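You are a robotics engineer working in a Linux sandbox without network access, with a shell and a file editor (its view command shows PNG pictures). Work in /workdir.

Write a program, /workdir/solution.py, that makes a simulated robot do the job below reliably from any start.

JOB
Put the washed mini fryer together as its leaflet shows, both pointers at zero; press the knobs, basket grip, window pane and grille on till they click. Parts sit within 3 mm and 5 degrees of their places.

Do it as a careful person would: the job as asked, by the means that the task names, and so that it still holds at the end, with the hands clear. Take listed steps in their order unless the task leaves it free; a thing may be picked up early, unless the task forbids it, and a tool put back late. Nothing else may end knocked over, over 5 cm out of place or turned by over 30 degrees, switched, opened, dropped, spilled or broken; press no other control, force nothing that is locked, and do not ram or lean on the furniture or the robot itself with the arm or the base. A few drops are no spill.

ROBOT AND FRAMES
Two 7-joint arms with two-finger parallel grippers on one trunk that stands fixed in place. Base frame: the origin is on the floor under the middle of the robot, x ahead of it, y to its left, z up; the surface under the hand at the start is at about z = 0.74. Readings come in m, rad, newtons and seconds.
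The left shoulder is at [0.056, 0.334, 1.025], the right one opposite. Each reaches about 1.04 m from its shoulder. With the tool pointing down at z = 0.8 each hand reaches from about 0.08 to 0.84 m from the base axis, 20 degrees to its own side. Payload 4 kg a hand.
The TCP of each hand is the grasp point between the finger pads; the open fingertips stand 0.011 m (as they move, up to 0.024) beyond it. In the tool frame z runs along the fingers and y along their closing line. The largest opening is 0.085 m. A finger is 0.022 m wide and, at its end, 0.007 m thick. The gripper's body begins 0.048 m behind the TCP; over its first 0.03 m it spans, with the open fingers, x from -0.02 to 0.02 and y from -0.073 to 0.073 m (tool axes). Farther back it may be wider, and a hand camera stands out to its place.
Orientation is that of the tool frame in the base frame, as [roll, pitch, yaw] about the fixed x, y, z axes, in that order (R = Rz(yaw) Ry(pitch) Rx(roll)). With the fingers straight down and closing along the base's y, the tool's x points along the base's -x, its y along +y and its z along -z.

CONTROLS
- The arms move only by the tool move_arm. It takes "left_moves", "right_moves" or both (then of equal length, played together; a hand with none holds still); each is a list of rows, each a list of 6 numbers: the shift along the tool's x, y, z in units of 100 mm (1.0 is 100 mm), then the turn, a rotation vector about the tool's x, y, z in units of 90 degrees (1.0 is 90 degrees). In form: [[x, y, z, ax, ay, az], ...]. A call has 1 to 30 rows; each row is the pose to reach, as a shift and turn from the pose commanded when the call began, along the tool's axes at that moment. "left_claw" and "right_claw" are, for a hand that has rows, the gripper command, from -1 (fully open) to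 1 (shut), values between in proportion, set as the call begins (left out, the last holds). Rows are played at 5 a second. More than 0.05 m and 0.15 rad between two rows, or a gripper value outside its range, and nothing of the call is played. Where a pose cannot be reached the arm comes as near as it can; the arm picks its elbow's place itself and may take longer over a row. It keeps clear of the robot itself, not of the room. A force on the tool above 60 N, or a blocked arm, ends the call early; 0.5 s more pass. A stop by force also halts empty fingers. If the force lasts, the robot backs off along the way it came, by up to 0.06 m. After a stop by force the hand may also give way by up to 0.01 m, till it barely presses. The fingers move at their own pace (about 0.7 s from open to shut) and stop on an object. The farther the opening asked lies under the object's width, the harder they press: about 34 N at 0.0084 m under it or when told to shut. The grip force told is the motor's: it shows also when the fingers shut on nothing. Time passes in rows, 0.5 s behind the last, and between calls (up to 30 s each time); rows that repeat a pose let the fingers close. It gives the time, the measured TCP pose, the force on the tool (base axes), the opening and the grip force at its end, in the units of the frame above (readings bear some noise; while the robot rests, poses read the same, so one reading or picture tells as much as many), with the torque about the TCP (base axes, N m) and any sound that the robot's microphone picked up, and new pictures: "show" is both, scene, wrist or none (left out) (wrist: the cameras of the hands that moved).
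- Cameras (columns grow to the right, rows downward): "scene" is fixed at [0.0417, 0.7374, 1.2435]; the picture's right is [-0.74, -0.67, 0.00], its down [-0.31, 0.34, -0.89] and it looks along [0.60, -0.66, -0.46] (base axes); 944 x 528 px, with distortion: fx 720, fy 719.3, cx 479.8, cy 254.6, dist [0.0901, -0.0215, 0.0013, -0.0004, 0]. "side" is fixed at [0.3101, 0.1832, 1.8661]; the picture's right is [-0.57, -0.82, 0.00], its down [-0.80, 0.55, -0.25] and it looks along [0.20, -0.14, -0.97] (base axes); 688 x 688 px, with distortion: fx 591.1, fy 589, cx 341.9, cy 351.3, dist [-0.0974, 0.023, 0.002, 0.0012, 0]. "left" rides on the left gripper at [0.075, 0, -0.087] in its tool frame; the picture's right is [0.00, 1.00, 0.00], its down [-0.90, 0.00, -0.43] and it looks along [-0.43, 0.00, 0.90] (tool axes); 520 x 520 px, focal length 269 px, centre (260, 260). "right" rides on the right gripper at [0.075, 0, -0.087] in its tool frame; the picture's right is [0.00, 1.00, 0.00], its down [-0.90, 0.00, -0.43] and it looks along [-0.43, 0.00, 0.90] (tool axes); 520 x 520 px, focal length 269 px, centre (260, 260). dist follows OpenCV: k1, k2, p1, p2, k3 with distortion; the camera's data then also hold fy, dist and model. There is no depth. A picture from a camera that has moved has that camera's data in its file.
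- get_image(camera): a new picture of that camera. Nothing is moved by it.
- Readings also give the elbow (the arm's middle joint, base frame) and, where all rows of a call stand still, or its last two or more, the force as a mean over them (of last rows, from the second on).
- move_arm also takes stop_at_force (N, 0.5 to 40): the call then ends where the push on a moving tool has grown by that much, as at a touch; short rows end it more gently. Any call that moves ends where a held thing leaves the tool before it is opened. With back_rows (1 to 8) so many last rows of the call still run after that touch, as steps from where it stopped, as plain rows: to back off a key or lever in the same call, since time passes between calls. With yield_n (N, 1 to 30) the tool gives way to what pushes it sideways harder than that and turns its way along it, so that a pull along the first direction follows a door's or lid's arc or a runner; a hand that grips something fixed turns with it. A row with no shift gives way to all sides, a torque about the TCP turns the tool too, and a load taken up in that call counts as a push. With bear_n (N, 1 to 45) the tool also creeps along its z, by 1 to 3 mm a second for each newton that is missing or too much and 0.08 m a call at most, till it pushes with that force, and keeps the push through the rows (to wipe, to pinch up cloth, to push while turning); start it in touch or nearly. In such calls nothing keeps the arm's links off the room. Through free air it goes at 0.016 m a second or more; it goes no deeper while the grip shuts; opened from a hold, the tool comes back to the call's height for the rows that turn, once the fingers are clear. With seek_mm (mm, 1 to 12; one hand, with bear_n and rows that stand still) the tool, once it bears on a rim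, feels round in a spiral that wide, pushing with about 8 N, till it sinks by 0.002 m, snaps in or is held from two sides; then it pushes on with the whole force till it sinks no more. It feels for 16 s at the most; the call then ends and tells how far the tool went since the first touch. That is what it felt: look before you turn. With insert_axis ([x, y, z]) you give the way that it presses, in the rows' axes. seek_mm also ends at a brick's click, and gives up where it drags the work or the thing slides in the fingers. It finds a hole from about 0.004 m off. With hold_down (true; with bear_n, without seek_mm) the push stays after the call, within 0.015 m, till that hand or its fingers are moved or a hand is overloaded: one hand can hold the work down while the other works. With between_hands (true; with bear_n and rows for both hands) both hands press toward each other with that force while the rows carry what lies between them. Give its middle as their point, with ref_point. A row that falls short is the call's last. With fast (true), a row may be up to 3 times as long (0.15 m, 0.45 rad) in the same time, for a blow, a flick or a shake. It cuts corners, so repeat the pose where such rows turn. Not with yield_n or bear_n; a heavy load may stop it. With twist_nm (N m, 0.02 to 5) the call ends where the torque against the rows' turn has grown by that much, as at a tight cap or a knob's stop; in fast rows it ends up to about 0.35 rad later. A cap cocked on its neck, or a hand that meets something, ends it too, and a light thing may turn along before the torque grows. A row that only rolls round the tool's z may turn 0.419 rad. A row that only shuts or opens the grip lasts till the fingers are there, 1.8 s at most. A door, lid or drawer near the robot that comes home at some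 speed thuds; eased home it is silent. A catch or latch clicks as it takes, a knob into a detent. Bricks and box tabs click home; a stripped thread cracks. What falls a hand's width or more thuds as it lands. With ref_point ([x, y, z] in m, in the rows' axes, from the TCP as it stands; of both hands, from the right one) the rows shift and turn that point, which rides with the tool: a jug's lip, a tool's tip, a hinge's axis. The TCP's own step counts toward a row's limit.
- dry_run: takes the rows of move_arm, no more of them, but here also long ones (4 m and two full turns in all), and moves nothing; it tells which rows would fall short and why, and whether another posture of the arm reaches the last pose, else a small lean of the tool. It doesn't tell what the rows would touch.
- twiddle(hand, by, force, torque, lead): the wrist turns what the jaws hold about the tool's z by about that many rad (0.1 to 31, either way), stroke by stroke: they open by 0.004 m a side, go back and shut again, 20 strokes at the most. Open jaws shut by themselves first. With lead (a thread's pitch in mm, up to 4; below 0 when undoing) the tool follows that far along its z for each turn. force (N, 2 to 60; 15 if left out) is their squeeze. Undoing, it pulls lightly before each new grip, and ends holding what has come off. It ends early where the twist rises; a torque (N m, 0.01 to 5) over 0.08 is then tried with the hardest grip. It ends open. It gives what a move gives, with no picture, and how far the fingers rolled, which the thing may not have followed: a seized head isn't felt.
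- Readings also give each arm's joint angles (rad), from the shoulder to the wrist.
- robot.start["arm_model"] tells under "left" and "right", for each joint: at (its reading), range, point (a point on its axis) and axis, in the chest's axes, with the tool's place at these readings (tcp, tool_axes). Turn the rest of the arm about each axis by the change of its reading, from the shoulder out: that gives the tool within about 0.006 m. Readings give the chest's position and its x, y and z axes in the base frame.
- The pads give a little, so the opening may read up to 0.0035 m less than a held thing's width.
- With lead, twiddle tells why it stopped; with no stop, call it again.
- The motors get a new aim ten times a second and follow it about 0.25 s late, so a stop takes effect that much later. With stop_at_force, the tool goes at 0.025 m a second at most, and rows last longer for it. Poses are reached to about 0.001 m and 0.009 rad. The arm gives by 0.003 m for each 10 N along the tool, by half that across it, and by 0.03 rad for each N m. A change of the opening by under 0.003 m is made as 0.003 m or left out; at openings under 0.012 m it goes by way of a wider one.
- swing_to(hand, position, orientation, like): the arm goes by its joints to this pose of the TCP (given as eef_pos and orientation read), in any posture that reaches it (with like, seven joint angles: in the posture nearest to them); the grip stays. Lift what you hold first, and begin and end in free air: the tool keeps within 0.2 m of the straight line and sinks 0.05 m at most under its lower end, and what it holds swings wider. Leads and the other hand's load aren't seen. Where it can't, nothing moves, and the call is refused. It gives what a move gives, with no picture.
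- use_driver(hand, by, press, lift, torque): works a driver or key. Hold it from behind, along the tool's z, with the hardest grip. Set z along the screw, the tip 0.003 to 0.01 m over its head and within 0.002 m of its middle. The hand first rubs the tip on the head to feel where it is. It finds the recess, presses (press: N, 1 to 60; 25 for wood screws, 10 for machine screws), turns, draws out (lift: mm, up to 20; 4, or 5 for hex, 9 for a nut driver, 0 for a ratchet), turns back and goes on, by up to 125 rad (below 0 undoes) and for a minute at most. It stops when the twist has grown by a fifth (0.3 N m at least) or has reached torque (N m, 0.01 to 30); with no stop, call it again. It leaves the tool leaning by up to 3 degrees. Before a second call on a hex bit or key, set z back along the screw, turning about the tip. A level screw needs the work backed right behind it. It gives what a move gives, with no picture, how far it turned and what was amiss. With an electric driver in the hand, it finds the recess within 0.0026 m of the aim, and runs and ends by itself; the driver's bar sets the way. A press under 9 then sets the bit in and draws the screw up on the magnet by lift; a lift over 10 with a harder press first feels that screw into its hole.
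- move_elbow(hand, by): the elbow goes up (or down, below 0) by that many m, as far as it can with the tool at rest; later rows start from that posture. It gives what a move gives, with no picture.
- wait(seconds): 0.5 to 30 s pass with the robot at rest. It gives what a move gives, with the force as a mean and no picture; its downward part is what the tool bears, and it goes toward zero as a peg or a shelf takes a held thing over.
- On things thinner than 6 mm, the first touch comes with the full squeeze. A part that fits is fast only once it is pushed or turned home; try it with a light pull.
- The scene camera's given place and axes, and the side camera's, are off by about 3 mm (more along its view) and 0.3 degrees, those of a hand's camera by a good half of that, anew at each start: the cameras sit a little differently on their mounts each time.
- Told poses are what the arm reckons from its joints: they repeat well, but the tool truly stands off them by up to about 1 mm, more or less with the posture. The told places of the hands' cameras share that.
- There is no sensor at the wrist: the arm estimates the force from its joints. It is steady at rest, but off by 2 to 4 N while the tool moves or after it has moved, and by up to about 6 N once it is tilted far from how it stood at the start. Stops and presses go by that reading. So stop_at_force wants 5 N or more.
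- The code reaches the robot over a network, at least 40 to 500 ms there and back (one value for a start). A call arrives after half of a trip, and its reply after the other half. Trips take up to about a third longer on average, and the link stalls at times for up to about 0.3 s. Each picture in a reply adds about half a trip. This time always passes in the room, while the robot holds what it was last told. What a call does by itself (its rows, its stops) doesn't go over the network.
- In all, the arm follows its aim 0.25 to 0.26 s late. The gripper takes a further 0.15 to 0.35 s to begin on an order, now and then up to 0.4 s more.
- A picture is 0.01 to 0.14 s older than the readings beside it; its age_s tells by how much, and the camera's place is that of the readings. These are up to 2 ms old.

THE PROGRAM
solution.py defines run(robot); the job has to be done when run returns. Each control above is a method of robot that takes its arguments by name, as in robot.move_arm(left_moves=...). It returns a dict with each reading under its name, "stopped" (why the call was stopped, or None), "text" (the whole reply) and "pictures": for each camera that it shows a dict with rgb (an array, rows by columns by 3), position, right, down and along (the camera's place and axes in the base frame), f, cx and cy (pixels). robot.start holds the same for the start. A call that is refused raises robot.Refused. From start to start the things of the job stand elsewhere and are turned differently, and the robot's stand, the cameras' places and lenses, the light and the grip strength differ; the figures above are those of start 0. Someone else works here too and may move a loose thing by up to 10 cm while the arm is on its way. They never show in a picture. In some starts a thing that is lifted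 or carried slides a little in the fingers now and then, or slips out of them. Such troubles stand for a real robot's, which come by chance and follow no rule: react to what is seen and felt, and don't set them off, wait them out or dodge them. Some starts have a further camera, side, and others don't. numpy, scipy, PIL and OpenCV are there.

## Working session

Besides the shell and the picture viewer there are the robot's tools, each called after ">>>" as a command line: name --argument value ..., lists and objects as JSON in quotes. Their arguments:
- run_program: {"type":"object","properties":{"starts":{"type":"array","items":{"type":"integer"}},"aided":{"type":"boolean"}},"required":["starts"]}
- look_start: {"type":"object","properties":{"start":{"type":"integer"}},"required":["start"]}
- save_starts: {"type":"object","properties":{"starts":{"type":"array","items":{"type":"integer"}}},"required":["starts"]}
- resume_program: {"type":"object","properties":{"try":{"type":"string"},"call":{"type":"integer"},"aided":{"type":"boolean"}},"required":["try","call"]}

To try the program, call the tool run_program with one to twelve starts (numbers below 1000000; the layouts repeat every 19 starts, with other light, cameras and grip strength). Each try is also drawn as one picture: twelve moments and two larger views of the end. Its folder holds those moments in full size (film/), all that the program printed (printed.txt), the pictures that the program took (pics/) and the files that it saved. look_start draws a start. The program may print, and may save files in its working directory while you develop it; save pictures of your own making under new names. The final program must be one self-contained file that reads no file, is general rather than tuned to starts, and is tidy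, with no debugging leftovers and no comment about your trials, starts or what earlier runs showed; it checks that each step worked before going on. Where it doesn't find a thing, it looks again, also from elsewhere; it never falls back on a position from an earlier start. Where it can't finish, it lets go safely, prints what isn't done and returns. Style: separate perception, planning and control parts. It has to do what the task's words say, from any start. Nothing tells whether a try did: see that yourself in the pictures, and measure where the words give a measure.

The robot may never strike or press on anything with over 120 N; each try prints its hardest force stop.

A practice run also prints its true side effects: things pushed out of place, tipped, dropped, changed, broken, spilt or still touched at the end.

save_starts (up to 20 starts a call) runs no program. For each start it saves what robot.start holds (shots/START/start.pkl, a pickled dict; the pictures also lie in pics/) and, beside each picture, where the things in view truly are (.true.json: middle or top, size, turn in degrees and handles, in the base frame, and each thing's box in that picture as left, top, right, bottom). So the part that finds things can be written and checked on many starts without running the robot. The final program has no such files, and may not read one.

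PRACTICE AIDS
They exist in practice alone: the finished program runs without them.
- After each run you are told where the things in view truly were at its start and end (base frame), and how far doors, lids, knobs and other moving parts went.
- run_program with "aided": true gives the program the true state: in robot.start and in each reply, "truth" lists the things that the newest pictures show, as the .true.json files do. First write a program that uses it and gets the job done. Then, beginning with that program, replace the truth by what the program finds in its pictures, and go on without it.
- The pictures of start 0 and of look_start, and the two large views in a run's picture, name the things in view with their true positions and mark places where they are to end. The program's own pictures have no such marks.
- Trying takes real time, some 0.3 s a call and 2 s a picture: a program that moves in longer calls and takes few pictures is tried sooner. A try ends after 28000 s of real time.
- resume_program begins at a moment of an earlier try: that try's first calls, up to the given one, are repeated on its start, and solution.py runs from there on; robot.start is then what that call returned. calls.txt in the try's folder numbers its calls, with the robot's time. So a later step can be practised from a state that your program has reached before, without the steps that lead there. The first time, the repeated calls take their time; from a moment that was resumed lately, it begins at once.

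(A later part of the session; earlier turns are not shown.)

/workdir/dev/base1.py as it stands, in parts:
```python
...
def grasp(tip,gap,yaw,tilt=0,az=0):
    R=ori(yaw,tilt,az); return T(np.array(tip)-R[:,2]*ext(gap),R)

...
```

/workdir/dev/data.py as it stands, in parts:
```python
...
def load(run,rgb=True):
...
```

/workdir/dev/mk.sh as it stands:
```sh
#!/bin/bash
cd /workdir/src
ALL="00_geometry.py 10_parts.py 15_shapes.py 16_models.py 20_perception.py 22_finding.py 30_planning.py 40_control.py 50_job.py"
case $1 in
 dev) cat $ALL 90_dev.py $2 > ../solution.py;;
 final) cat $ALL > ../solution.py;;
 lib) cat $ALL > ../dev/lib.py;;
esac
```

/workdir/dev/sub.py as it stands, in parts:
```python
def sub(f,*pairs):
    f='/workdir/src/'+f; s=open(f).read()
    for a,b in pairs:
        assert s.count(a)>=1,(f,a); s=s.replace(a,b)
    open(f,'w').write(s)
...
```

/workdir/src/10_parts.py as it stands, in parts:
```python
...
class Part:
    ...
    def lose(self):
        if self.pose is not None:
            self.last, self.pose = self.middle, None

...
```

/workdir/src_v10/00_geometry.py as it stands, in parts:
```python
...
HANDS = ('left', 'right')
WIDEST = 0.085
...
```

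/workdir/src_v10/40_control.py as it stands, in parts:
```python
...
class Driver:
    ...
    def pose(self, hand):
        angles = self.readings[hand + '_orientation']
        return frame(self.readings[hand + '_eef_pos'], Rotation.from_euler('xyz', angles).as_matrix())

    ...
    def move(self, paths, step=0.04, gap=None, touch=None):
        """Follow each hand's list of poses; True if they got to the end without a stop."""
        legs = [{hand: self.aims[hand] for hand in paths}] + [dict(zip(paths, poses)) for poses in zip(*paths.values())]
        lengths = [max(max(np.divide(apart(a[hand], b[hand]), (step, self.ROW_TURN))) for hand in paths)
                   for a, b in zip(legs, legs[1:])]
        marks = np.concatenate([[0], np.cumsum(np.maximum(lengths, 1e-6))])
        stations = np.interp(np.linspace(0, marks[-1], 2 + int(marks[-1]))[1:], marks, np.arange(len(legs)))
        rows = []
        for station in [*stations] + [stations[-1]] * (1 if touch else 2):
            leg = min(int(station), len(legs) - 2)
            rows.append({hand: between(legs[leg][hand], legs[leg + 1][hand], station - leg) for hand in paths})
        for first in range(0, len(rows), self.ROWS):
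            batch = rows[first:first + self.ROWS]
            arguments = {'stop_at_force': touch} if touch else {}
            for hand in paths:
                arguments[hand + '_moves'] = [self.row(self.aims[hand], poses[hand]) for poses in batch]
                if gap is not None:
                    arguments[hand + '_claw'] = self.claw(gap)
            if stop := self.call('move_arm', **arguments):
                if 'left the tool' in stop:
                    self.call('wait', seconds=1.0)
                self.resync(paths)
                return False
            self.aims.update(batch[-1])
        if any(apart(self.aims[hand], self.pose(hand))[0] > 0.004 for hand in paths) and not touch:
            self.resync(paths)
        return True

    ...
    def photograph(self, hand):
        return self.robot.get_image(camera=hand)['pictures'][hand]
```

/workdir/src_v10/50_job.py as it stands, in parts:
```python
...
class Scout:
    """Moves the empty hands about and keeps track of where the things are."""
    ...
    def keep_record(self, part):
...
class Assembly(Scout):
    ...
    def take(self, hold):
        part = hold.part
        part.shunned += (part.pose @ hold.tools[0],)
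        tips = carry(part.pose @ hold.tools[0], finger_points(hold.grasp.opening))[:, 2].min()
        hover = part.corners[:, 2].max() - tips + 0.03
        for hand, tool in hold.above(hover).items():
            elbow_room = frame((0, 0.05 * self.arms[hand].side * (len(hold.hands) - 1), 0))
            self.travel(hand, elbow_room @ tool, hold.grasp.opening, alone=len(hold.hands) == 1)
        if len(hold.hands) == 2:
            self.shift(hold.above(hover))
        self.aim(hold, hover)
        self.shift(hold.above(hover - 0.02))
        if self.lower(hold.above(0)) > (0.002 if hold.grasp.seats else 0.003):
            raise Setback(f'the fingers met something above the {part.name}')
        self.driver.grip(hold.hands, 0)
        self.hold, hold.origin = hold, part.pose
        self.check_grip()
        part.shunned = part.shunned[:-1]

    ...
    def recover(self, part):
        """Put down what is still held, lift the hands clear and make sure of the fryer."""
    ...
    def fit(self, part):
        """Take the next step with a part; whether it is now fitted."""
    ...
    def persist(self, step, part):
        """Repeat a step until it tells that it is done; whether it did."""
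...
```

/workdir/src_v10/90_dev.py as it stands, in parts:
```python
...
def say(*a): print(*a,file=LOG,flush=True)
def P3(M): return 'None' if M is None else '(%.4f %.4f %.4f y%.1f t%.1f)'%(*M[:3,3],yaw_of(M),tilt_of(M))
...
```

>>> run_program --starts '[96,97,98,99,130,200]'

```text
start 96: the program ran to its end; ended at 844 s after 407 calls; force stops 0; side effects: none; picture: runs/030_start96/film.png
truly, at the start (base frame, m): enamel oil pan middle [0.599, 0.148, 0.786], turned -91.0 degrees; heating unit middle [0.585, -0.237, 0.809], turned -93.0 degrees; small mesh basket middle [0.556, 0.342, 0.786], turned -114.0 degrees; mini fryer cover middle [0.528, -0.415, 0.767], turned -100.0 degrees; grease filter pad middle [0.778, 0.241, 0.756], turned -88.0 degrees; charcoal filter pad middle [0.773, 0.355, 0.756], turned -88.0 degrees; pointer knob middle [0.728, 0.146, 0.748], turned -96.0 degrees; pointer knob middle [0.748, 0.088, 0.748], turned -91.0 degrees; basket grip middle [0.695, 0.324, 0.749], turned 178.0 degrees; window pane middle [0.691, -0.419, 0.746], turned -86.0 degrees; vent grille middle [0.799, -0.378, 0.746], turned -78.0 degrees; mini fryer housing middle [0.603, -0.05, 0.803], turned -90.0 degrees
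truly, at the end (base frame, m): enamel oil pan middle [0.594, -0.049, 0.817], turned -90.0 degrees; heating unit middle [0.634, -0.049, 0.847], turned -90.0 degrees; small mesh basket middle [0.56, -0.048, 0.835], turned -90.0 degrees; mini fryer cover middle [0.595, -0.048, 0.883], turned -90.0 degrees; grease filter pad middle [0.647, -0.049, 0.881], turned -91.0 degrees; charcoal filter pad middle [0.647, -0.049, 0.888], turned -90.0 degrees; pointer knob middle [0.715, -0.077, 0.917], turned -90.0 degrees; pointer knob middle [0.715, -0.021, 0.917], turned -90.0 degrees; basket grip middle [0.443, -0.049, 0.881], turned -90.0 degrees; window pane middle [0.547, -0.048, 0.881], turned -90.0 degrees; vent grille middle [0.647, -0.048, 0.89], turned -90.0 degrees; golden spring roll middle [0.546, 0.495, 0.755], turned -3.0 degrees; golden spring roll middle [0.543, 0.543, 0.755], turned 2.0 degrees; small nugget middle [0.641, 0.503, 0.754], turned 4.0 degrees; golden spring roll middle [0.546, 0.591, 0.755], turned -2.0 degrees; draining tray middle [0.61, 0.567, 0.746], turned -90.0 degrees
the window pane has moved; trying again
The fryer is put together.

start 97: the program ran to its end; ended at 769 s after 370 calls; force stops 0; side effects: none; picture: runs/030_start97/film.png
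truly, at the start (base frame, m): enamel oil pan middle [0.564, 0.153, 0.786], turned -87.0 degrees; heating unit middle [0.602, -0.217, 0.809], turned -86.0 degrees; small mesh basket middle [0.541, 0.336, 0.786], turned -87.0 degrees; mini fryer cover middle [0.449, -0.41, 0.767], turned -103.0 degrees; grease filter pad middle [0.84, 0.25, 0.756], turned -86.0 degrees; charcoal filter pad middle [0.833, 0.365, 0.756], turned -86.0 degrees; pointer knob middle [0.749, 0.169, 0.748], turned -120.0 degrees; pointer knob middle [0.743, 0.091, 0.748], turned -109.0 degrees; basket grip middle [0.698, 0.324, 0.749], turned 157.0 degrees; window pane middle [0.63, -0.427, 0.746], turned -106.0 degrees; vent grille middle [0.774, -0.41, 0.746], turned -117.0 degrees; golden spring roll middle [0.546, 0.495, 0.755], turned -3.0 degrees; mini fryer housing middle [0.603, -0.05, 0.803], turned -90.0 degrees; golden spring roll middle [0.543, 0.543, 0.755], turned 2.0 degrees; small nugget middle [0.641, 0.503, 0.754], turned 4.0 degrees; golden spring roll middle [0.546, 0.591, 0.755], turned -2.0 degrees
truly, at the end (base frame, m): enamel oil pan middle [0.595, -0.05, 0.817], turned -90.0 degrees; heating unit middle [0.635, -0.05, 0.847], turned -90.0 degrees; small mesh basket middle [0.559, -0.051, 0.836], turned -90.0 degrees; mini fryer cover middle [0.596, -0.051, 0.883], turned -90.0 degrees; grease filter pad middle [0.648, -0.051, 0.881], turned -90.0 degrees; charcoal filter pad middle [0.648, -0.051, 0.888], turned -89.0 degrees; pointer knob middle [0.716, -0.078, 0.917], turned -90.0 degrees; pointer knob middle [0.716, -0.022, 0.917], turned -89.0 degrees; basket grip middle [0.442, -0.051, 0.881], turned -90.0 degrees; window pane middle [0.548, -0.051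, 0.881], turned -90.0 degrees; vent grille middle [0.648, -0.051, 0.89], turned -90.0 degrees; golden spring roll middle [0.546, 0.495, 0.755], turned -3.0 degrees; golden spring roll middle [0.543, 0.543, 0.755], turned 2.0 degrees; small nugget middle [0.641, 0.503, 0.754], turned 4.0 degrees; golden spring roll middle [0.546, 0.591, 0.755], turned -2.0 degrees; draining tray middle [0.61, 0.567, 0.746], turned -90.0 degrees
The fryer is put together.

start 98: the program ran to its end; ended at 734 s after 365 calls; force stops 0; side effects: none; picture: runs/030_start98/film.png
truly, at the start (base frame, m): enamel oil pan middle [0.596, 0.147, 0.786], turned -99.0 degrees; heating unit middle [0.618, -0.236, 0.809], turned -90.0 degrees; small mesh basket middle [0.513, 0.353, 0.786], turned -78.0 degrees; mini fryer cover middle [0.556, -0.414, 0.767], turned -84.0 degrees; grease filter pad middle [0.78, 0.258, 0.756], turned -87.0 degrees; charcoal filter pad middle [0.774, 0.373, 0.756], turned -87.0 degrees; pointer knob middle [0.74, 0.154, 0.748], turned -99.0 degrees; pointer knob middle [0.742, 0.073, 0.748], turned -103.0 degrees; basket grip middle [0.666, 0.316, 0.749], turned -161.0 degrees; window pane middle [0.709, -0.432, 0.746], turned -95.0 degrees; vent grille middle [0.805, -0.372, 0.746], turned -87.0 degrees; mini fryer housing middle [0.603, -0.05, 0.803], turned -90.0 degrees; golden spring roll middle [0.546, 0.495, 0.755], turned -3.0 degrees; mini fryer leaflet middle [0.902, -0.05, 0.873], turned -90.0 degrees; golden spring roll middle [0.543, 0.543, 0.755], turned 2.0 degrees; small nugget middle [0.641, 0.503, 0.754], turned 4.0 degrees
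truly, at the end (base frame, m): enamel oil pan middle [0.595, -0.05, 0.817], turned -90.0 degrees; heating unit middle [0.634, -0.05, 0.847], turned -90.0 degrees; small mesh basket middle [0.56, -0.051, 0.835], turned -90.0 degrees; mini fryer cover middle [0.595, -0.05, 0.883], turned -90.0 degrees; grease filter pad middle [0.648, -0.05, 0.881], turned -90.0 degrees; charcoal filter pad middle [0.648, -0.05, 0.888], turned -90.0 degrees; pointer knob middle [0.716, -0.023, 0.917], turned -90.0 degrees; pointer knob middle [0.715, -0.079, 0.917], turned -89.0 degrees; basket grip middle [0.444, -0.05, 0.881], turned -90.0 degrees; window pane middle [0.547, -0.05, 0.881], turned -90.0 degrees; vent grille middle [0.647, -0.05, 0.89], turned -90.0 degrees; golden spring roll middle [0.546, 0.495, 0.755], turned -3.0 degrees; golden spring roll middle [0.543, 0.543, 0.755], turned 2.0 degrees; small nugget middle [0.641, 0.503, 0.754], turned 4.0 degrees; golden spring roll middle [0.546, 0.591, 0.755], turned -2.0 degrees; draining tray middle [0.61, 0.567, 0.746], turned -90.0 degrees
The fryer is put together.

start 99: the program ran to its end; ended at 868 s after 429 calls; force stops 0; side effects: none; picture: runs/030_start99/film.png
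truly, at the start (base frame, m): enamel oil pan middle [0.522, 0.149, 0.786], turned -94.0 degrees; heating unit middle [0.532, -0.228, 0.809], turned -95.0 degrees; small mesh basket middle [0.553, 0.344, 0.786], turned -97.0 degrees; mini fryer cover middle [0.537, -0.411, 0.767], turned -88.0 degrees; grease filter pad middle [0.833, 0.245, 0.756], turned -111.0 degrees; charcoal filter pad middle [0.875, 0.352, 0.756], turned -111.0 degrees; pointer knob middle [0.653, 0.156, 0.748], turned -86.0 degrees; pointer knob middle [0.722, 0.081, 0.748], turned -106.0 degrees; basket grip middle [0.691, 0.26, 0.749], turned -167.0 degrees; window pane middle [0.711, -0.406, 0.746], turned -89.0 degrees; vent grille middle [0.736, -0.277, 0.746], turned -80.0 degrees; mini fryer housing middle [0.603, -0.05, 0.803], turned -90.0 degrees; golden spring roll middle [0.546, 0.495, 0.755], turned -3.0 degrees; small nugget middle [0.641, 0.503, 0.754], turned 4.0 degrees; golden spring roll middle [0.543, 0.543, 0.755], turned 2.0 degrees; small nugget middle [0.709, 0.503, 0.754], turned -3.0 degrees
truly, at the end (base frame, m): enamel oil pan middle [0.594, -0.051, 0.817], turned -90.0 degrees; heating unit middle [0.634, -0.051, 0.847], turned -90.0 degrees; small mesh basket middle [0.559, -0.052, 0.835], turned -90.0 degrees; mini fryer cover middle [0.595, -0.051, 0.883], turned -90.0 degrees; grease filter pad middle [0.648, -0.051, 0.881], turned 90.0 degrees; charcoal filter pad middle [0.648, -0.051, 0.888], turned 90.0 degrees; pointer knob middle [0.715, -0.079, 0.917], turned -90.0 degrees; pointer knob middle [0.715, -0.023, 0.917], turned -89.0 degrees; basket grip middle [0.443, -0.051, 0.881], turned -90.0 degrees; window pane middle [0.547, -0.051, 0.881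], turned -90.0 degrees; vent grille middle [0.647, -0.051, 0.89], turned -90.0 degrees; golden spring roll middle [0.546, 0.495, 0.755], turned -3.0 degrees; golden spring roll middle [0.543, 0.543, 0.755], turned 2.0 degrees; small nugget middle [0.641, 0.503, 0.754], turned 4.0 degrees; golden spring roll middle [0.546, 0.591, 0.755], turned -2.0 degrees; draining tray middle [0.61, 0.567, 0.746], turned -90.0 degrees
the window pane is not in the fingers; trying again
the window pane is not in the fingers; trying again
The fryer is put together.

start 130: the program ran to its end; ended at 735 s after 381 calls; force stops 0; side effects: none; picture: runs/030_start130/film.png
truly, at the start (base frame, m): enamel oil pan middle [0.582, 0.154, 0.786], turned -91.0 degrees; heating unit middle [0.59, -0.231, 0.809], turned -89.0 degrees; small mesh basket middle [0.443, 0.33, 0.786], turned -77.0 degrees; mini fryer cover middle [0.552, -0.417, 0.767], turned -78.0 degrees; grease filter pad middle [0.778, 0.235, 0.756], turned -88.0 degrees; charcoal filter pad middle [0.774, 0.35, 0.756], turned -88.0 degrees; pointer knob middle [0.758, 0.14, 0.748], turned -90.0 degrees; pointer knob middle [0.733, 0.077, 0.748], turned -86.0 degrees; basket grip middle [0.657, 0.305, 0.749], turned -176.0 degrees; window pane middle [0.724, -0.367, 0.746], turned -92.0 degrees; vent grille middle [0.905, -0.365, 0.746], turned -69.0 degrees; mini fryer housing middle [0.603, -0.05, 0.803], turned -90.0 degrees; golden spring roll middle [0.546, 0.495, 0.755], turned -3.0 degrees; golden spring roll middle [0.543, 0.543, 0.755], turned 2.0 degrees; small nugget middle [0.641, 0.503, 0.754], turned 4.0 degrees; golden spring roll middle [0.546, 0.591, 0.755], turned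 -2.0 degrees
truly, at the end (base frame, m): enamel oil pan middle [0.594, -0.049, 0.817], turned -90.0 degrees; heating unit middle [0.634, -0.049, 0.847], turned -90.0 degrees; small mesh basket middle [0.559, -0.051, 0.835], turned -90.0 degrees; mini fryer cover middle [0.594, -0.05, 0.883], turned -90.0 degrees; grease filter pad middle [0.647, -0.049, 0.881], turned -90.0 degrees; charcoal filter pad middle [0.646, -0.05, 0.888], turned 90.0 degrees; pointer knob middle [0.714, -0.021, 0.917], turned -90.0 degrees; pointer knob middle [0.714, -0.077, 0.917], turned -89.0 degrees; basket grip middle [0.443, -0.051, 0.881], turned -90.0 degrees; window pane middle [0.546, -0.05, 0.881], turned -90.0 degrees; vent grille middle [0.646, -0.049, 0.89], turned -89.0 degrees; golden spring roll middle [0.546, 0.495, 0.755], turned -3.0 degrees; golden spring roll middle [0.543, 0.543, 0.755], turned 2.0 degrees; small nugget middle [0.641, 0.503, 0.754], turned 4.0 degrees; golden spring roll middle [0.546, 0.591, 0.755], turned -2.0 degrees; draining tray middle [0.61, 0.567, 0.746], turned -90.0 degrees
the charcoal filter pad is not in the fingers; trying again
The fryer is put together.

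start 200: the program ran to its end; ended at 778 s after 284 calls; force stops 0; side effects: none; picture: runs/030_start200/film.png
truly, at the start (base frame, m): enamel oil pan middle [0.552, 0.149, 0.786], turned -97.0 degrees; heating unit middle [0.607, -0.223, 0.809], turned -89.0 degrees; small mesh basket middle [0.503, 0.35, 0.786], turned -79.0 degrees; mini fryer cover middle [0.465, -0.404, 0.767], turned -89.0 degrees; grease filter pad middle [0.779, 0.231, 0.756], turned -87.0 degrees; charcoal filter pad middle [0.773, 0.346, 0.756], turned -87.0 degrees; pointer knob middle [0.697, 0.096, 0.748], turned -116.0 degrees; pointer knob middle [0.768, 0.074, 0.748], turned -94.0 degrees; basket grip middle [0.662, 0.34, 0.749], turned -174.0 degrees; window pane middle [0.692, -0.388, 0.746], turned -106.0 degrees; vent grille middle [0.839, -0.367, 0.746], turned -119.0 degrees; golden spring roll middle [0.546, 0.495, 0.755], turned -3.0 degrees; small nugget middle [0.641, 0.503, 0.754], turned 4.0 degrees; golden spring roll middle [0.543, 0.543, 0.755], turned 2.0 degrees; small nugget middle [0.709, 0.503, 0.754], turned -3.0 degrees; small nugget middle [0.641, 0.567, 0.754], turned -10.0 degrees
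truly, at the end (base frame, m): enamel oil pan middle [0.556, 0.168, 0.786], turned -97.0 degrees; heating unit middle [0.607, -0.223, 0.809], turned -89.0 degrees; small mesh basket middle [0.503, 0.35, 0.786], turned -79.0 degrees; mini fryer cover middle [0.465, -0.404, 0.767], turned -89.0 degrees; grease filter pad middle [0.779, 0.231, 0.756], turned -87.0 degrees; charcoal filter pad middle [0.773, 0.346, 0.756], turned -87.0 degrees; pointer knob middle [0.697, 0.096, 0.748], turned -116.0 degrees; pointer knob middle [0.768, 0.074, 0.748], turned -94.0 degrees; basket grip middle [0.662, 0.34, 0.749], turned -174.0 degrees; window pane middle [0.692, -0.388, 0.746], turned -106.0 degrees; vent grille middle [0.839, -0.367, 0.746], turned -119.0 degrees; golden spring roll middle [0.546, 0.495, 0.755], turned -3.0 degrees; golden spring roll middle [0.543, 0.543, 0.755], turned 2.0 degrees; golden spring roll middle [0.546, 0.591, 0.755], turned -2.0 degrees; small nugget middle [0.641, 0.503, 0.754], turned 4.0 degrees; draining tray middle [0.61, 0.567, 0.746], turned -90.0 degrees
the oil pan is not in the fingers; trying again
the right arm was stopped on its way; trying again
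the right arm was stopped on its way; trying again
the right arm was stopped on its way; trying again
the right arm was stopped on its way; trying again
the right arm was stopped on its way; trying again
the right arm was stopped on its way; trying again
the right arm was stopped on its way; trying again
the right arm was stopped on its way; trying again
the right arm was stopped on its way; trying again
the right arm was stopped on its way; trying again
the right arm was stopped on its way; trying again
the right arm was stopped on its way; trying again
the right arm was stopped on its way; trying again
the right arm was stopped on its way; trying again
the right arm was stopped on its way; trying again
Not done: fitting the oil pan, fitting the heating unit, fitting the temperature knob, fitting the timer knob, fitting the basket, fitting the basket grip, fitting the cover, fitting the window pane, fitting the grease filter pad, fitting the charcoal filter pad, fitting the grille, checking the fryer, checking the temperature knob, checking the timer knob, checking the basket grip
```

View /workdir/runs/030_start200/film.png

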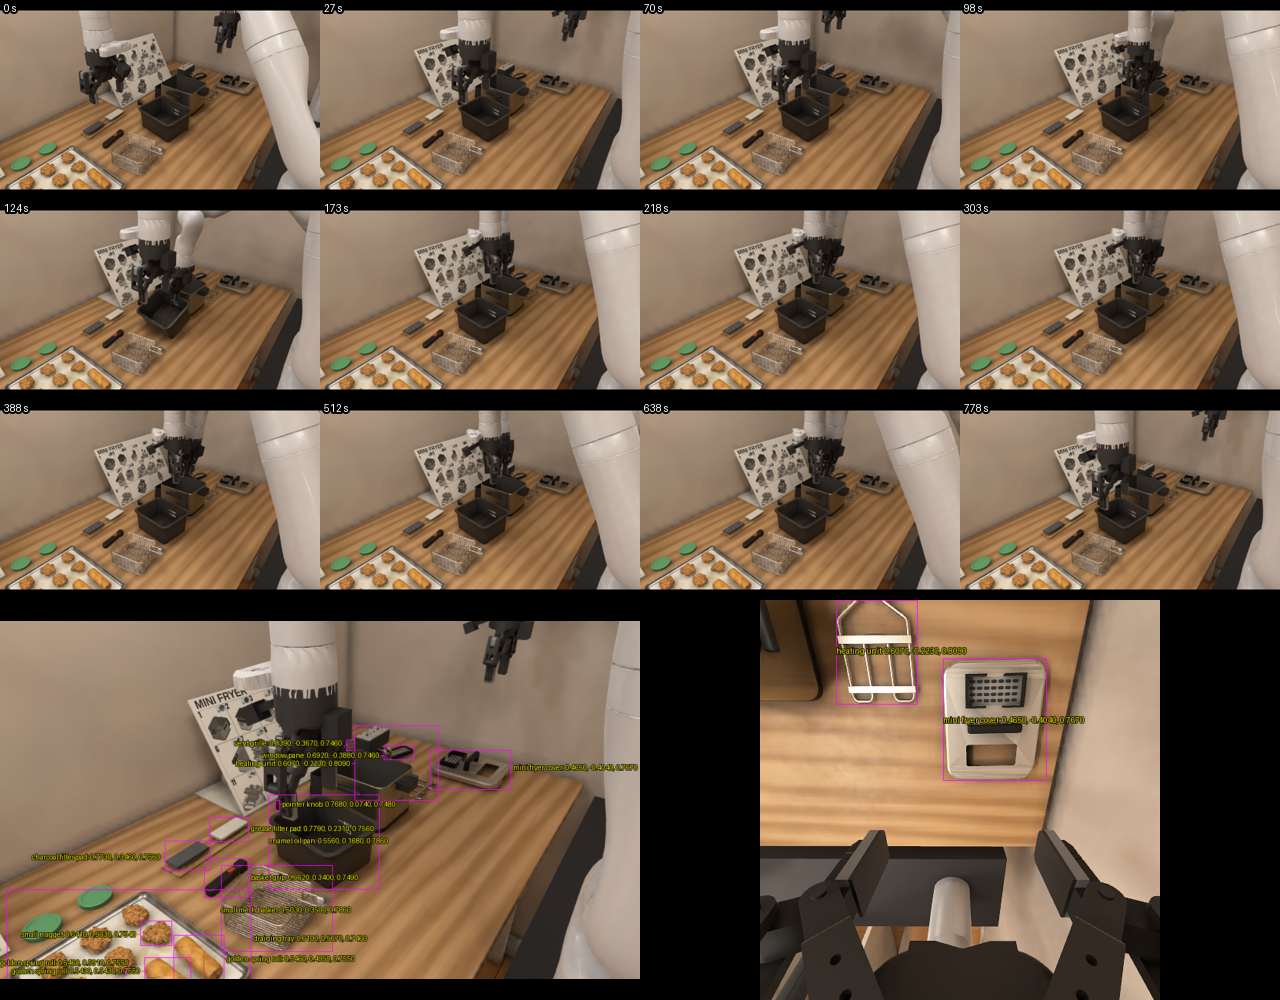

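```bash
cd /workdir; d=runs/030_start200; sed -n 30,110p $d/calls.txt | tr '\n' ';' | sed 's/move_arm/m/g;s/get_image/PIC/g;s/ s / /g'; echo; python - <<'E'
import json,glob,os
for f in sorted(glob.glob('/workdir/runs/030_start200/pics/*.json'))[12:45]:
    j=json.load(open(f)); print(os.path.basename(f),j['position'],j['right'],j['along'])
E
```

```text
30 87.6 m;31 90.1 m;32 90.3 PIC;33 94.1 m;34 98.3 m;35 100.3 m;36 101.8 m;37 102.0 PIC;38 102.2 PIC;39 104.3 m;40 106.8 m;41 108.6 m;42 109.9 m;43 111.5 m;44 113.2 wait;45 114.5 m;46 116.8 m;47 118.1 m;48 119.5 m;49 124.4 m;50 127.5 m;51 128.7 m;52 130.0 m;53 132.6 m;54 134.0 m;55 135.5 m;56 137.8 m;57 137.9 PIC;58 141.6 m;59 143.9 m;60 144.1 PIC;61 146.7 m;62 146.8 PIC;63 150.7 m;64 150.9 PIC;65 153.5 m;66 153.6 PIC;67 173.2 m;68 175.4 m;69 176.7 m;70 179.2 m;71 181.2 m;72 181.3 PIC;73 184.9 m;74 187.2 m;75 187.4 PIC;76 190.0 m;77 190.2 PIC;78 194.4 m;79 194.5 PIC;80 196.9 m;81 197.1 PIC;82 218.3 m;83 220.2 m;84 221.7 m;85 224.2 m;86 225.9 m;87 226.1 PIC;88 229.7 m;89 232.0 m;90 232.1 PIC;91 234.7 m;92 234.9 PIC;93 238.4 m;94 238.5 PIC;95 240.9 m;96 241.0 PIC;97 260.0 m;98 262.2 m;99 263.7 m;100 266.2 m;101 268.1 m;102 268.3 PIC;103 271.8 m;104 274.1 m;105 274.2 PIC;106 276.6 m;107 276.8 PIC;108 280.7 m;109 280.8 PIC;110 283.2 m;
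028_right.json [0.6354, -0.0505, 1.2047] [0.0023, -1.0, -0.001] [-0.43, -0.0001, -0.9028]
032_left.json [0.6375, 0.0697, 1.1388] [-0.0033, -1.0, 0.0017] [-0.4323, -0.0001, -0.9017]
036_right.json [0.6379, -0.0496, 1.1393] [0.0021, -1.0, -0.0009] [-0.4301, -0.0001, -0.9028]
038_right.json [0.638, -0.1703, 1.1389] [0.0022, -1.0, -0.0006] [-0.4299, -0.0004, -0.9029]
042_left.json [0.5734, 0.1484, 1.0672] [0.0049, -1.0, -0.0009] [-0.4303, -0.0013, -0.9027]
048_right.json [0.5956, 0.0689, 0.9867] [-0.1227, -0.9924, -0.0004] [-0.2618, 0.0328, -0.9646]
049_left.json [0.6124, 0.2149, 0.9863] [-0.1213, -0.9927, 0.0001] [-0.2626, 0.0319, -0.9644]
073_right.json [0.6194, -0.0509, 1.1467] [-0.0079, -1.0, 0.0004] [-0.4314, 0.0031, -0.9022]
077_left.json [0.5886, 0.1684, 1.1491] [-0.0065, -1.0, 0.0007] [-0.4313, 0.0022, -0.9022]
079_left.json [0.5807, 0.1949, 1.167] [0.7065, -0.7077, 0.0007] [-0.3058, -0.3062, -0.9015]
082_left.json [0.5772, 0.1667, 1.0672] [-0.0016, -1.0, -0.0033] [-0.4322, 0.0037, -0.9018]
084_left.json [0.5701, 0.1844, 1.0805] [0.7091, -0.7051, 0.0038] [-0.2998, -0.3065, -0.9034]
091_right.json [0.6204, -0.0488, 1.1453] [0.002, -0.9999, 0.0098] [-0.4383, -0.0097, -0.8987]
095_left.json [0.588, 0.1674, 1.1482] [-0.006, -1.0, 0.0078] [-0.4357, -0.0043, -0.9001]
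097_left.json [0.5795, 0.1926, 1.1679] [0.7074, -0.7068, -0.0036] [-0.3044, -0.2999, -0.9041]
099_left.json [0.5761, 0.1672, 1.0676] [0.002, -1.0, -0.0018] [-0.4288, 0.0007, -0.9034]
102_left.json [0.5704, 0.1855, 1.079] [0.7087, -0.7055, 0.0049] [-0.3045, -0.3121, -0.8999]
109_right.json [0.6202, -0.0494, 1.1462] [0.0009, -1.0, 0.0058] [-0.4351, -0.0056, -0.9003]
113_left.json [0.5884, 0.1663, 1.1469] [-0.0014, -1.0, -0.0027] [-0.4352, 0.0031, -0.9003]
115_left.json [0.5789, 0.1932, 1.1675] [0.7031, -0.7111, -0.0002] [-0.3071, -0.3035, -0.9019]
117_left.json [0.5764, 0.1675, 1.0667] [0.0031, -1.0, 0.0015] [-0.4292, -0.0027, -0.9032]
119_left.json [0.5705, 0.1835, 1.0802] [0.7041, -0.7101, -0.0003] [-0.3038, -0.3009, -0.904]
126_right.json [0.6192, -0.0499, 1.1458] [-0.0043, -0.9999, 0.0104] [-0.4386, -0.0074, -0.8987]
130_left.json [0.5877, 0.1678, 1.1482] [0.0002, -1.0, -0.001] [-0.434, 0.0008, -0.9009]
132_left.json [0.5799, 0.1926, 1.1679] [0.7039, -0.7103, -0.0006] [-0.3035, -0.2999, -0.9045]
134_left.json [0.5753, 0.1669, 1.067] [0.0048, -1.0, 0.0005] [-0.429, -0.0026, -0.9033]
136_left.json [0.5704, 0.1841, 1.08] [0.7063, -0.7079, -0.0001] [-0.3056, -0.3049, -0.902]
143_right.json [0.619, -0.0501, 1.1464] [0.0003, -1.0, 0.0059] [-0.4332, -0.0054, -0.9013]
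146_left.json [0.5874, 0.1666, 1.1488] [-0.0034, -1.0, -0.0031] [-0.4273, 0.0043, -0.9041]
149_left.json [0.5792, 0.1937, 1.1676] [0.7079, -0.7063, 0.0011] [-0.3037, -0.3058, -0.9024]
151_left.json [0.5755, 0.1673, 1.0671] [-0.0031, -1.0, 0.0025] [-0.432, -0.0009, -0.9019]
153_left.json [0.5707, 0.1851, 1.0797] [0.7046, -0.7096, 0.0033] [-0.3052, -0.3074, -0.9013]
160_right.json [0.6195, -0.0486, 1.1451] [0.0019, -0.9999, 0.0115] [-0.4369, -0.0112, -0.8995]
```

```bash
cd /workdir/dev; python - <<'E'
from sub import *
sub('50_job.py',("hold.grasp.opening, alone=len(hold.hands) == 1)","hold.grasp.opening, alone=hand == hold.hands[0])"))
E
cat > h_pan.py <<'E'
_travel=Scout.travel; OLD=[True]
def travel(s,hand,goal,gap=WIDEST,alone=True):
    if OLD[0] and sys._getframe(1).f_code.co_name=='take':
        alone=False; say('NOTE other hand',P3(s.driver.pose(HANDS[hand=='left'])),'goal',P3(goal))
    return _travel(s,hand,goal,gap,alone)
Scout.travel=travel
def upto(A):
    A.persist(A.get_ready,A.parts[0]); pan=A.parts[1]
    A.keep_record(pan)
    for old in (True,False):
        OLD[0]=old; pan.lose()
        try: A.fit(pan); print('old' if old else 'new','went through'); break
        except Setback as e: print('old' if old else 'new',e,A.driver.readings['stopped']); A.recover(pan)
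    print(A.persist(A.fit,pan))
    A.persist(A.park_hands,A.parts[0])
HOOKS.append(upto)
E
cd ..; bash dev/mk.sh dev ../dev/h_pan.py
```

```text
(no output)
```

>>> resume_program --try "030_start200" --call 57

```text
start 200: the program ran to its end; ended at 369 s after 95 calls; force stops 0; side effects: none; picture: runs/031_start200/film.png
truly, at the start (base frame, m): enamel oil pan middle [0.552, 0.149, 0.786], turned -97.0 degrees; heating unit middle [0.607, -0.223, 0.809], turned -89.0 degrees; small mesh basket middle [0.503, 0.35, 0.786], turned -79.0 degrees; mini fryer cover middle [0.465, -0.404, 0.767], turned -89.0 degrees; grease filter pad middle [0.779, 0.231, 0.756], turned -87.0 degrees; charcoal filter pad middle [0.773, 0.346, 0.756], turned -87.0 degrees; pointer knob middle [0.697, 0.096, 0.748], turned -116.0 degrees; pointer knob middle [0.768, 0.074, 0.748], turned -94.0 degrees; basket grip middle [0.662, 0.34, 0.749], turned -174.0 degrees; window pane middle [0.692, -0.388, 0.746], turned -106.0 degrees; vent grille middle [0.839, -0.367, 0.746], turned -119.0 degrees; golden spring roll middle [0.546, 0.495, 0.755], turned -3.0 degrees; small nugget middle [0.641, 0.503, 0.754], turned 4.0 degrees; golden spring roll middle [0.543, 0.543, 0.755], turned 2.0 degrees; small nugget middle [0.709, 0.503, 0.754], turned -3.0 degrees; small nugget middle [0.641, 0.567, 0.754], turned -10.0 degrees
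truly, at the end (base frame, m): enamel oil pan middle [0.594, -0.051, 0.817], turned -90.0 degrees; heating unit middle [0.607, -0.223, 0.809], turned -89.0 degrees; small mesh basket middle [0.503, 0.35, 0.786], turned -79.0 degrees; mini fryer cover middle [0.465, -0.404, 0.767], turned -89.0 degrees; grease filter pad middle [0.779, 0.231, 0.756], turned -87.0 degrees; charcoal filter pad middle [0.773, 0.346, 0.756], turned -87.0 degrees; pointer knob middle [0.697, 0.096, 0.748], turned -116.0 degrees; pointer knob middle [0.768, 0.074, 0.748], turned -94.0 degrees; basket grip middle [0.662, 0.34, 0.749], turned -174.0 degrees; window pane middle [0.692, -0.388, 0.746], turned -106.0 degrees; vent grille middle [0.839, -0.367, 0.746], turned -119.0 degrees; golden spring roll middle [0.546, 0.495, 0.755], turned -3.0 degrees; golden spring roll middle [0.543, 0.543, 0.755], turned 2.0 degrees; small nugget middle [0.641, 0.503, 0.754], turned 4.0 degrees; golden spring roll middle [0.546, 0.591, 0.755], turned -2.0 degrees; draining tray middle [0.61, 0.567, 0.746], turned -90.0 degrees
old the right arm was stopped on its way stopped in row 4 (right hand): the force on the tool changed by as much as was asked (hand on the other arm); the commanded pose now lies on the row's line, as far along as the tool got
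new the oil pan has moved None
True
```

```bash
cd /workdir; awk '/===== housing/{f=1} f' runs/031_start200/log.txt | grep -v '^  SEARCH' | tail -82 | cut -c1-200
```

```text
  SEATED False [  40.4 -217.7  -31. ] a7.1
  TAKE ('right', 'left') spin 173 lean [-10.   1.] w 11 (0.5539 0.1671 0.7400 y172.9 t0.0) -> (0.5940 -0.0506 0.7710 y179.9 t0.0)
NOTE other hand (0.5176 0.1308 0.9921 y44.9 t179.9) goal (0.5491 0.0437 0.8875 y-7.1 t170.0)
39 240 travel<travel<take  r [0.551, 0.034, 0.97] n14 F[-10.8, -24.8, -0.6] g29.5/0 E-0.18/0.03  
40 242 travel<travel<take {'stop_at_force': 15} r [0.5522, 0.0381, 0.9542] n10 F[1.1, -1.4, 0.6] g30.5/0 E-0.18/0.03 STOP  4 (right hand): touch (hand on the other arm); the commanded pose now lies on
  SETBACK the right arm was stopped on its way
41 243 rise<recover<upto  r [0.5513, 0.0385, 0.9942] n3 F[0.3, -0.6, -1.1] g30.5/0 E-0.18/0.03  
42 246 travel<travel<park  l [0.4186, 0.364, 1.0345] n9 F[-1.2, -0.3, -2.2] g85.3/0 E0.35/0.01  
43 248 travel<travel<look_at  r [0.5443, -0.0501, 1.0598] n6 F[-0.1, -0.9, -0.7] g85.3/0 E-0.23/0.02  
44 PIC r look_at<inspect_alone<locate_fryer
    follow inspect_alone housing 0.94 seen 0.93 [ 0.  -0.1  0.1] a0.0
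45 251 travel<travel<park  r [0.4307, -0.3494, 1.0408] n11 F[-0.1, -0.3, -1.8] g85.3/0 E-0.34/0.01  
46 254 travel<travel<look_at  l [0.5146, 0.1674, 1.06] n8 F[-0.4, 0.7, -0.5] g85.3/0 E0.30/0.03  
47 PIC l look_at<look_twice<guesses_nearby
48 257 travel<travel<look_at  l [0.5261, 0.1394, 1.0798] n9 F[0.3, -0.2, -1.3] g85.3/0 E0.27/0.01  
49 PIC l look_at<look_twice<guesses_nearby
50 260 travel<travel<look_at  l [0.5017, 0.1672, 0.9801] n8 F[-0.6, -0.5, -0.8] g85.3/0 E0.29/0.03  
51 PIC l look_at<look_twice<find
52 263 travel<travel<look_at  l [0.5181, 0.1308, 0.9926] n9 F[-0.8, 0.2, -1.6] g85.3/0 E0.26/0.00  
53 PIC l look_at<look_twice<find
  NOTE found oil pan (0.5536 0.1676 0.7409 y172.9 t0.1)
  SEATED False [  40.5 -218.3  -31.2] a7.1
  TAKE ('right', 'left') spin 173 lean [10. -1.] w 11 (0.5537 0.1677 0.7400 y172.9 t0.0) -> (0.5940 -0.0507 0.7711 y180.0 t0.0)
54 278 travel<travel<park  l [0.4291, 0.3498, 1.0392] n9 F[-1.5, -0.9, -2.6] g85.3/0 E0.35/0.01  
55 281 travel<travel<take  r [0.5405, 0.0461, 0.9687] n14 F[0.0, -0.8, -2.2] g30.5/0 E-0.16/0.02  
56 285 travel<travel<take {'stop_at_force': 15} r [0.5412, 0.0456, 0.8869] n10 F[-0.5, -1.0, -0.2] g30.5/0 E-0.15/0.02  
57 288 travel<travel<take  l [0.5584, 0.2911, 0.8867] n8 F[-0.7, 0.0, -1.9] g30.0/0 E0.35/0.03  
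58 289 shift<take<bring  l [0.5584, 0.2413, 0.8871] n4 F[-1.9, -0.9, -2.5] g30.0/0 E0.32/0.03 r [0.5407, 0.0959, 0.886] n4 F[-0.6, -1.0, -1.8] g30.5/0 E-0.12/0.02  
59 PIC r aim<take<bring
60 PIC l aim<take<bring
    follow aim oil pan 0.14 seen 0.58 [ 7.2 10.1 -0.1] a3.8
    follow aim oil pan 0.16 seen 0.73 [-8.1  6.2  0.3] a1.0
  SETBACK the oil pan has moved
61 292 rise<recover<upto  l [0.5581, 0.2414, 0.927] n4 F[-0.6, -0.5, -0.9] g30.0/0 E0.33/0.03  
62 293 rise<recover<upto  r [0.5406, 0.0959, 0.9265] n4 F[0.5, -0.2, -0.5] g30.5/0 E-0.13/0.02  
63 296 travel<travel<park  l [0.4296, 0.3503, 1.0392] n9 F[-0.7, -1.0, -2.8] g85.3/0 E0.35/0.01  
64 298 travel<travel<look_at  r [0.5443, -0.0511, 1.0592] n8 F[0.3, -1.8, -1.5] g85.3/0 E-0.23/0.03  
65 PIC r look_at<inspect_alone<locate_fryer
    follow inspect_alone housing 0.95 seen 0.93 [-0.2  0.2 -0.1] a0.0
===== oil pan cpu 75 wall 356
66 302 travel<travel<park  r [0.4315, -0.3499, 1.0397] n11 F[-0.5, -1.0, -0.6] g85.3/0 E-0.35/0.01  
67 304 travel<travel<look_at  l [0.5128, 0.1678, 1.0613] n8 F[-1.8, -0.1, -1.3] g85.3/0 E0.30/0.03  
68 PIC l look_at<look_twice<guesses_nearby
69 307 travel<travel<look_at  l [0.5267, 0.1411, 1.0795] n9 F[-2.0, -0.2, -3.0] g85.3/0 E0.27/0.01  
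70 PIC l look_at<look_twice<guesses_nearby
71 311 travel<travel<look_at  l [0.4207, 0.1914, 0.9795] n9 F[-1.1, -0.1, -3.6] g85.3/0 E0.32/0.02  
72 PIC l look_at<look_twice<find
73 314 travel<travel<look_at  l [0.4377, 0.1565, 0.9929] n9 F[-1.2, -1.3, -1.5] g85.3/0 E0.29/0.01  
74 PIC l look_at<look_twice<find
  NOTE found oil pan (0.4731 0.1921 0.7406 y172.9 t0.0)
  SEATED False [ 120.9 -242.4  -31.2] a7.0
  TAKE ('right', 'left') spin 173 lean [-10.   1.] w 11 (0.4731 0.1921 0.7400 y172.9 t0.0) -> (0.5938 -0.0505 0.7709 y179.9 t0.1)
75 328 travel<travel<park  l [0.43, 0.3501, 1.0395] n9 F[-0.8, -0.5, -2.5] g85.3/0 E0.34/0.01  
76 332 travel<travel<take  r [0.4682, 0.0687, 0.8867] n16 F[-0.1, 0.1, -0.4] g30.5/0 E-0.15/0.04  
77 334 travel<travel<take  l [0.4869, 0.3146, 0.8869] n8 F[-0.8, -0.5, -1.3] g30.0/0 E0.34/0.02  
78 336 shift<take<bring  l [0.4875, 0.2643, 0.8875] n4 F[-2.2, 1.3, -1.9] g30.0/0 E0.32/0.03 r [0.4684, 0.1185, 0.887] n4 F[-0.1, -1.7, -0.5] g30.5/0 E-0.12/0.03  
79 PIC r aim<take<bring
80 PIC l aim<take<bring
    follow aim oil pan 0.90 seen 0.67 [ 2.3 -0.4 -0.4] a0.1
    follow aim oil pan 0.88 seen 0.67 [0.5 0.6 1.2] a0.2
81 338 shift<take<bring  l [0.4876, 0.2652, 0.8669] n3 F[-0.5, -0.1, -2.4] g30.0/0 E0.32/0.03 r [0.4702, 0.1196, 0.868] n3 F[1.1, -1.6, -0.1] g30.5/0 E-0.12/0.03  
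82 341 lower<take<bring {'stop_at_force': 7} l [0.4876, 0.2651, 0.8372] n9 F[-1.0, -0.7, -1.5] g30.0/0 E0.32/0.03 r [0.4702, 0.1191, 0.8379] n9 F[0.0, -2.1, -0.1] g30.5/0 E-0.11/0.03  
83 342 grip<take<bring  l [0.4877, 0.2649, 0.8375] n1 F[-1.3, 0.4, -1.2] g11.5/37 E0.32/0.03 r [0.4702, 0.1196, 0.8383] n1 F[-0.3, -1.2, -0.9] g11.5/36 E-0.12/0.04  
84 344 rise<convey<insert  l [0.4879, 0.2656, 0.8619] n3 F[-1.2, 1.6, -4.4] g11.5/36 E0.32/0.03 r [0.4704, 0.1197, 0.8623] n3 F[0.1, -0.9, -2.0] g11.5/37 E-0.12/0.03  
85 348 convey<insert<bring  l [0.5985, 0.0231, 0.9757] n16 F[-0.5, 3.1, -2.4] g11.2/37 E0.18/0.02 r [0.5986, -0.1244, 0.9759] n16 F[-0.2, -4.2, -3.0] g11.5/37 E-0.26/0.03  
86 PIC r check_hold<insert<bring
87 349 insert<bring<fit  l [0.5989, 0.0228, 0.9674] n3 F[-0.7, 2.6, -3.0] g11.2/37 E0.18/0.02 r [0.599, -0.1249, 0.9687] n3 F[-0.7, -4.3, -3.9] g11.5/37 E-0.26/0.03  
88 355 lower<insert<bring {'stop_at_force': 7} l [0.5987, 0.0237, 0.8706] n27 F[-0.7, 1.7, -4.2] g11.2/37 E0.19/0.02 r [0.5981, -0.1242, 0.8738] n27 F[0.3, -3.8, -2.1] g11.5/37 E-0.26/0.04 STOP  27 (r
89 356 lower<insert<bring {'stop_at_force': 7} l [0.5988, 0.0237, 0.8708] n4 F[-1.5, 1.8, -2.7] g11.2/37 E0.19/0.02 r [0.598, -0.1242, 0.8737] n4 F[-0.7, -2.4, -3.6] g11.5/37 E-0.26/0.04 STOP  3 (righ
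90 358 grip<release<insert  l [0.5988, 0.023, 0.8702] n1 F[-1.3, 0.1, -2.4] g18.7/0 E0.18/0.02 r [0.5981, -0.1237, 0.8738] n1 F[1.0, -0.8, -0.4] g18.7/0 E-0.25/0.03  
91 359 rise<release<insert  l [0.5985, 0.022, 0.9253] n4 F[-1.1, -0.2, -3.3] g18.7/0 E0.18/0.02 r [0.5984, -0.1226, 0.9283] n4 F[-0.4, -1.4, -0.5] g18.7/0 E-0.25/0.03  
92 363 travel<travel<park  l [0.4289, 0.3442, 1.0482] n14 F[-1.5, -0.5, -2.8] g84.8/0 E0.34/0.00  
93 365 travel<travel<look_at  r [0.5416, -0.0474, 1.0084] n6 F[-0.5, -1.9, -0.7] g85.3/0 E-0.23/0.03  
94 PIC r look_at<inspect<locate
    follow measure oil pan 0.81 seen 1.00 [ 0.6 -0.4 -0.2] a0.2
    follow measure oil pan 0.81 seen 1.00 [ 0.  -0.1 -0.1] a0.1
  MEASURE oil pan (0.5943 -0.0509 0.7707 y179.7 t0.0) 
    follow check_host housing 0.90 seen 0.16 [0.1 0.  0.1] a0.0
  SEATED True [-0.5  0.5 -0.3] a0.2
===== housing cpu 91 wall 450
95 368 travel<travel<park  r [0.4304, -0.3498, 1.0394] n11 F[-0.1, -1.3, -1.3] g85.3/0 E-0.34/0.01  
END cpu 91 wall 453
```

```bash
cd /workdir; python - <<'E'
import glob,re,numpy as np,collections
C=collections.Counter()
for f in sorted(glob.glob('runs/02[2-7]_*/log.txt')):
    for l in open(f):
        w=l.split()
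        if len(w)>3 and w[0].isdigit() and re.match(r'travel|shift|rise|convey|swing',w[2]):
            F=[np.linalg.norm(eval(x)) for x in re.findall(r'F(\[[^\]]*\])',l)]
            if (F and max(F)>13) or 'other arm' in l or ('STOP' in l and 'left the tool' not in l):
                C[f[5:-8],w[2]]+=1
                if C[f[5:-8],w[2]]<2: print(f[5:-8],l[:210].strip())
E
bash dev/mk.sh final; python -B -c "import solution"; diff final_v10.py solution.py; cp solution.py final_v11.py; cp -r src src_v11
```

```text
1928c1928
<             self.travel(hand, elbow_room @ tool, hold.grasp.opening, alone=len(hold.hands) == 1)
---
>             self.travel(hand, elbow_room @ tool, hold.grasp.opening, alone=hand == hold.hands[0])
```

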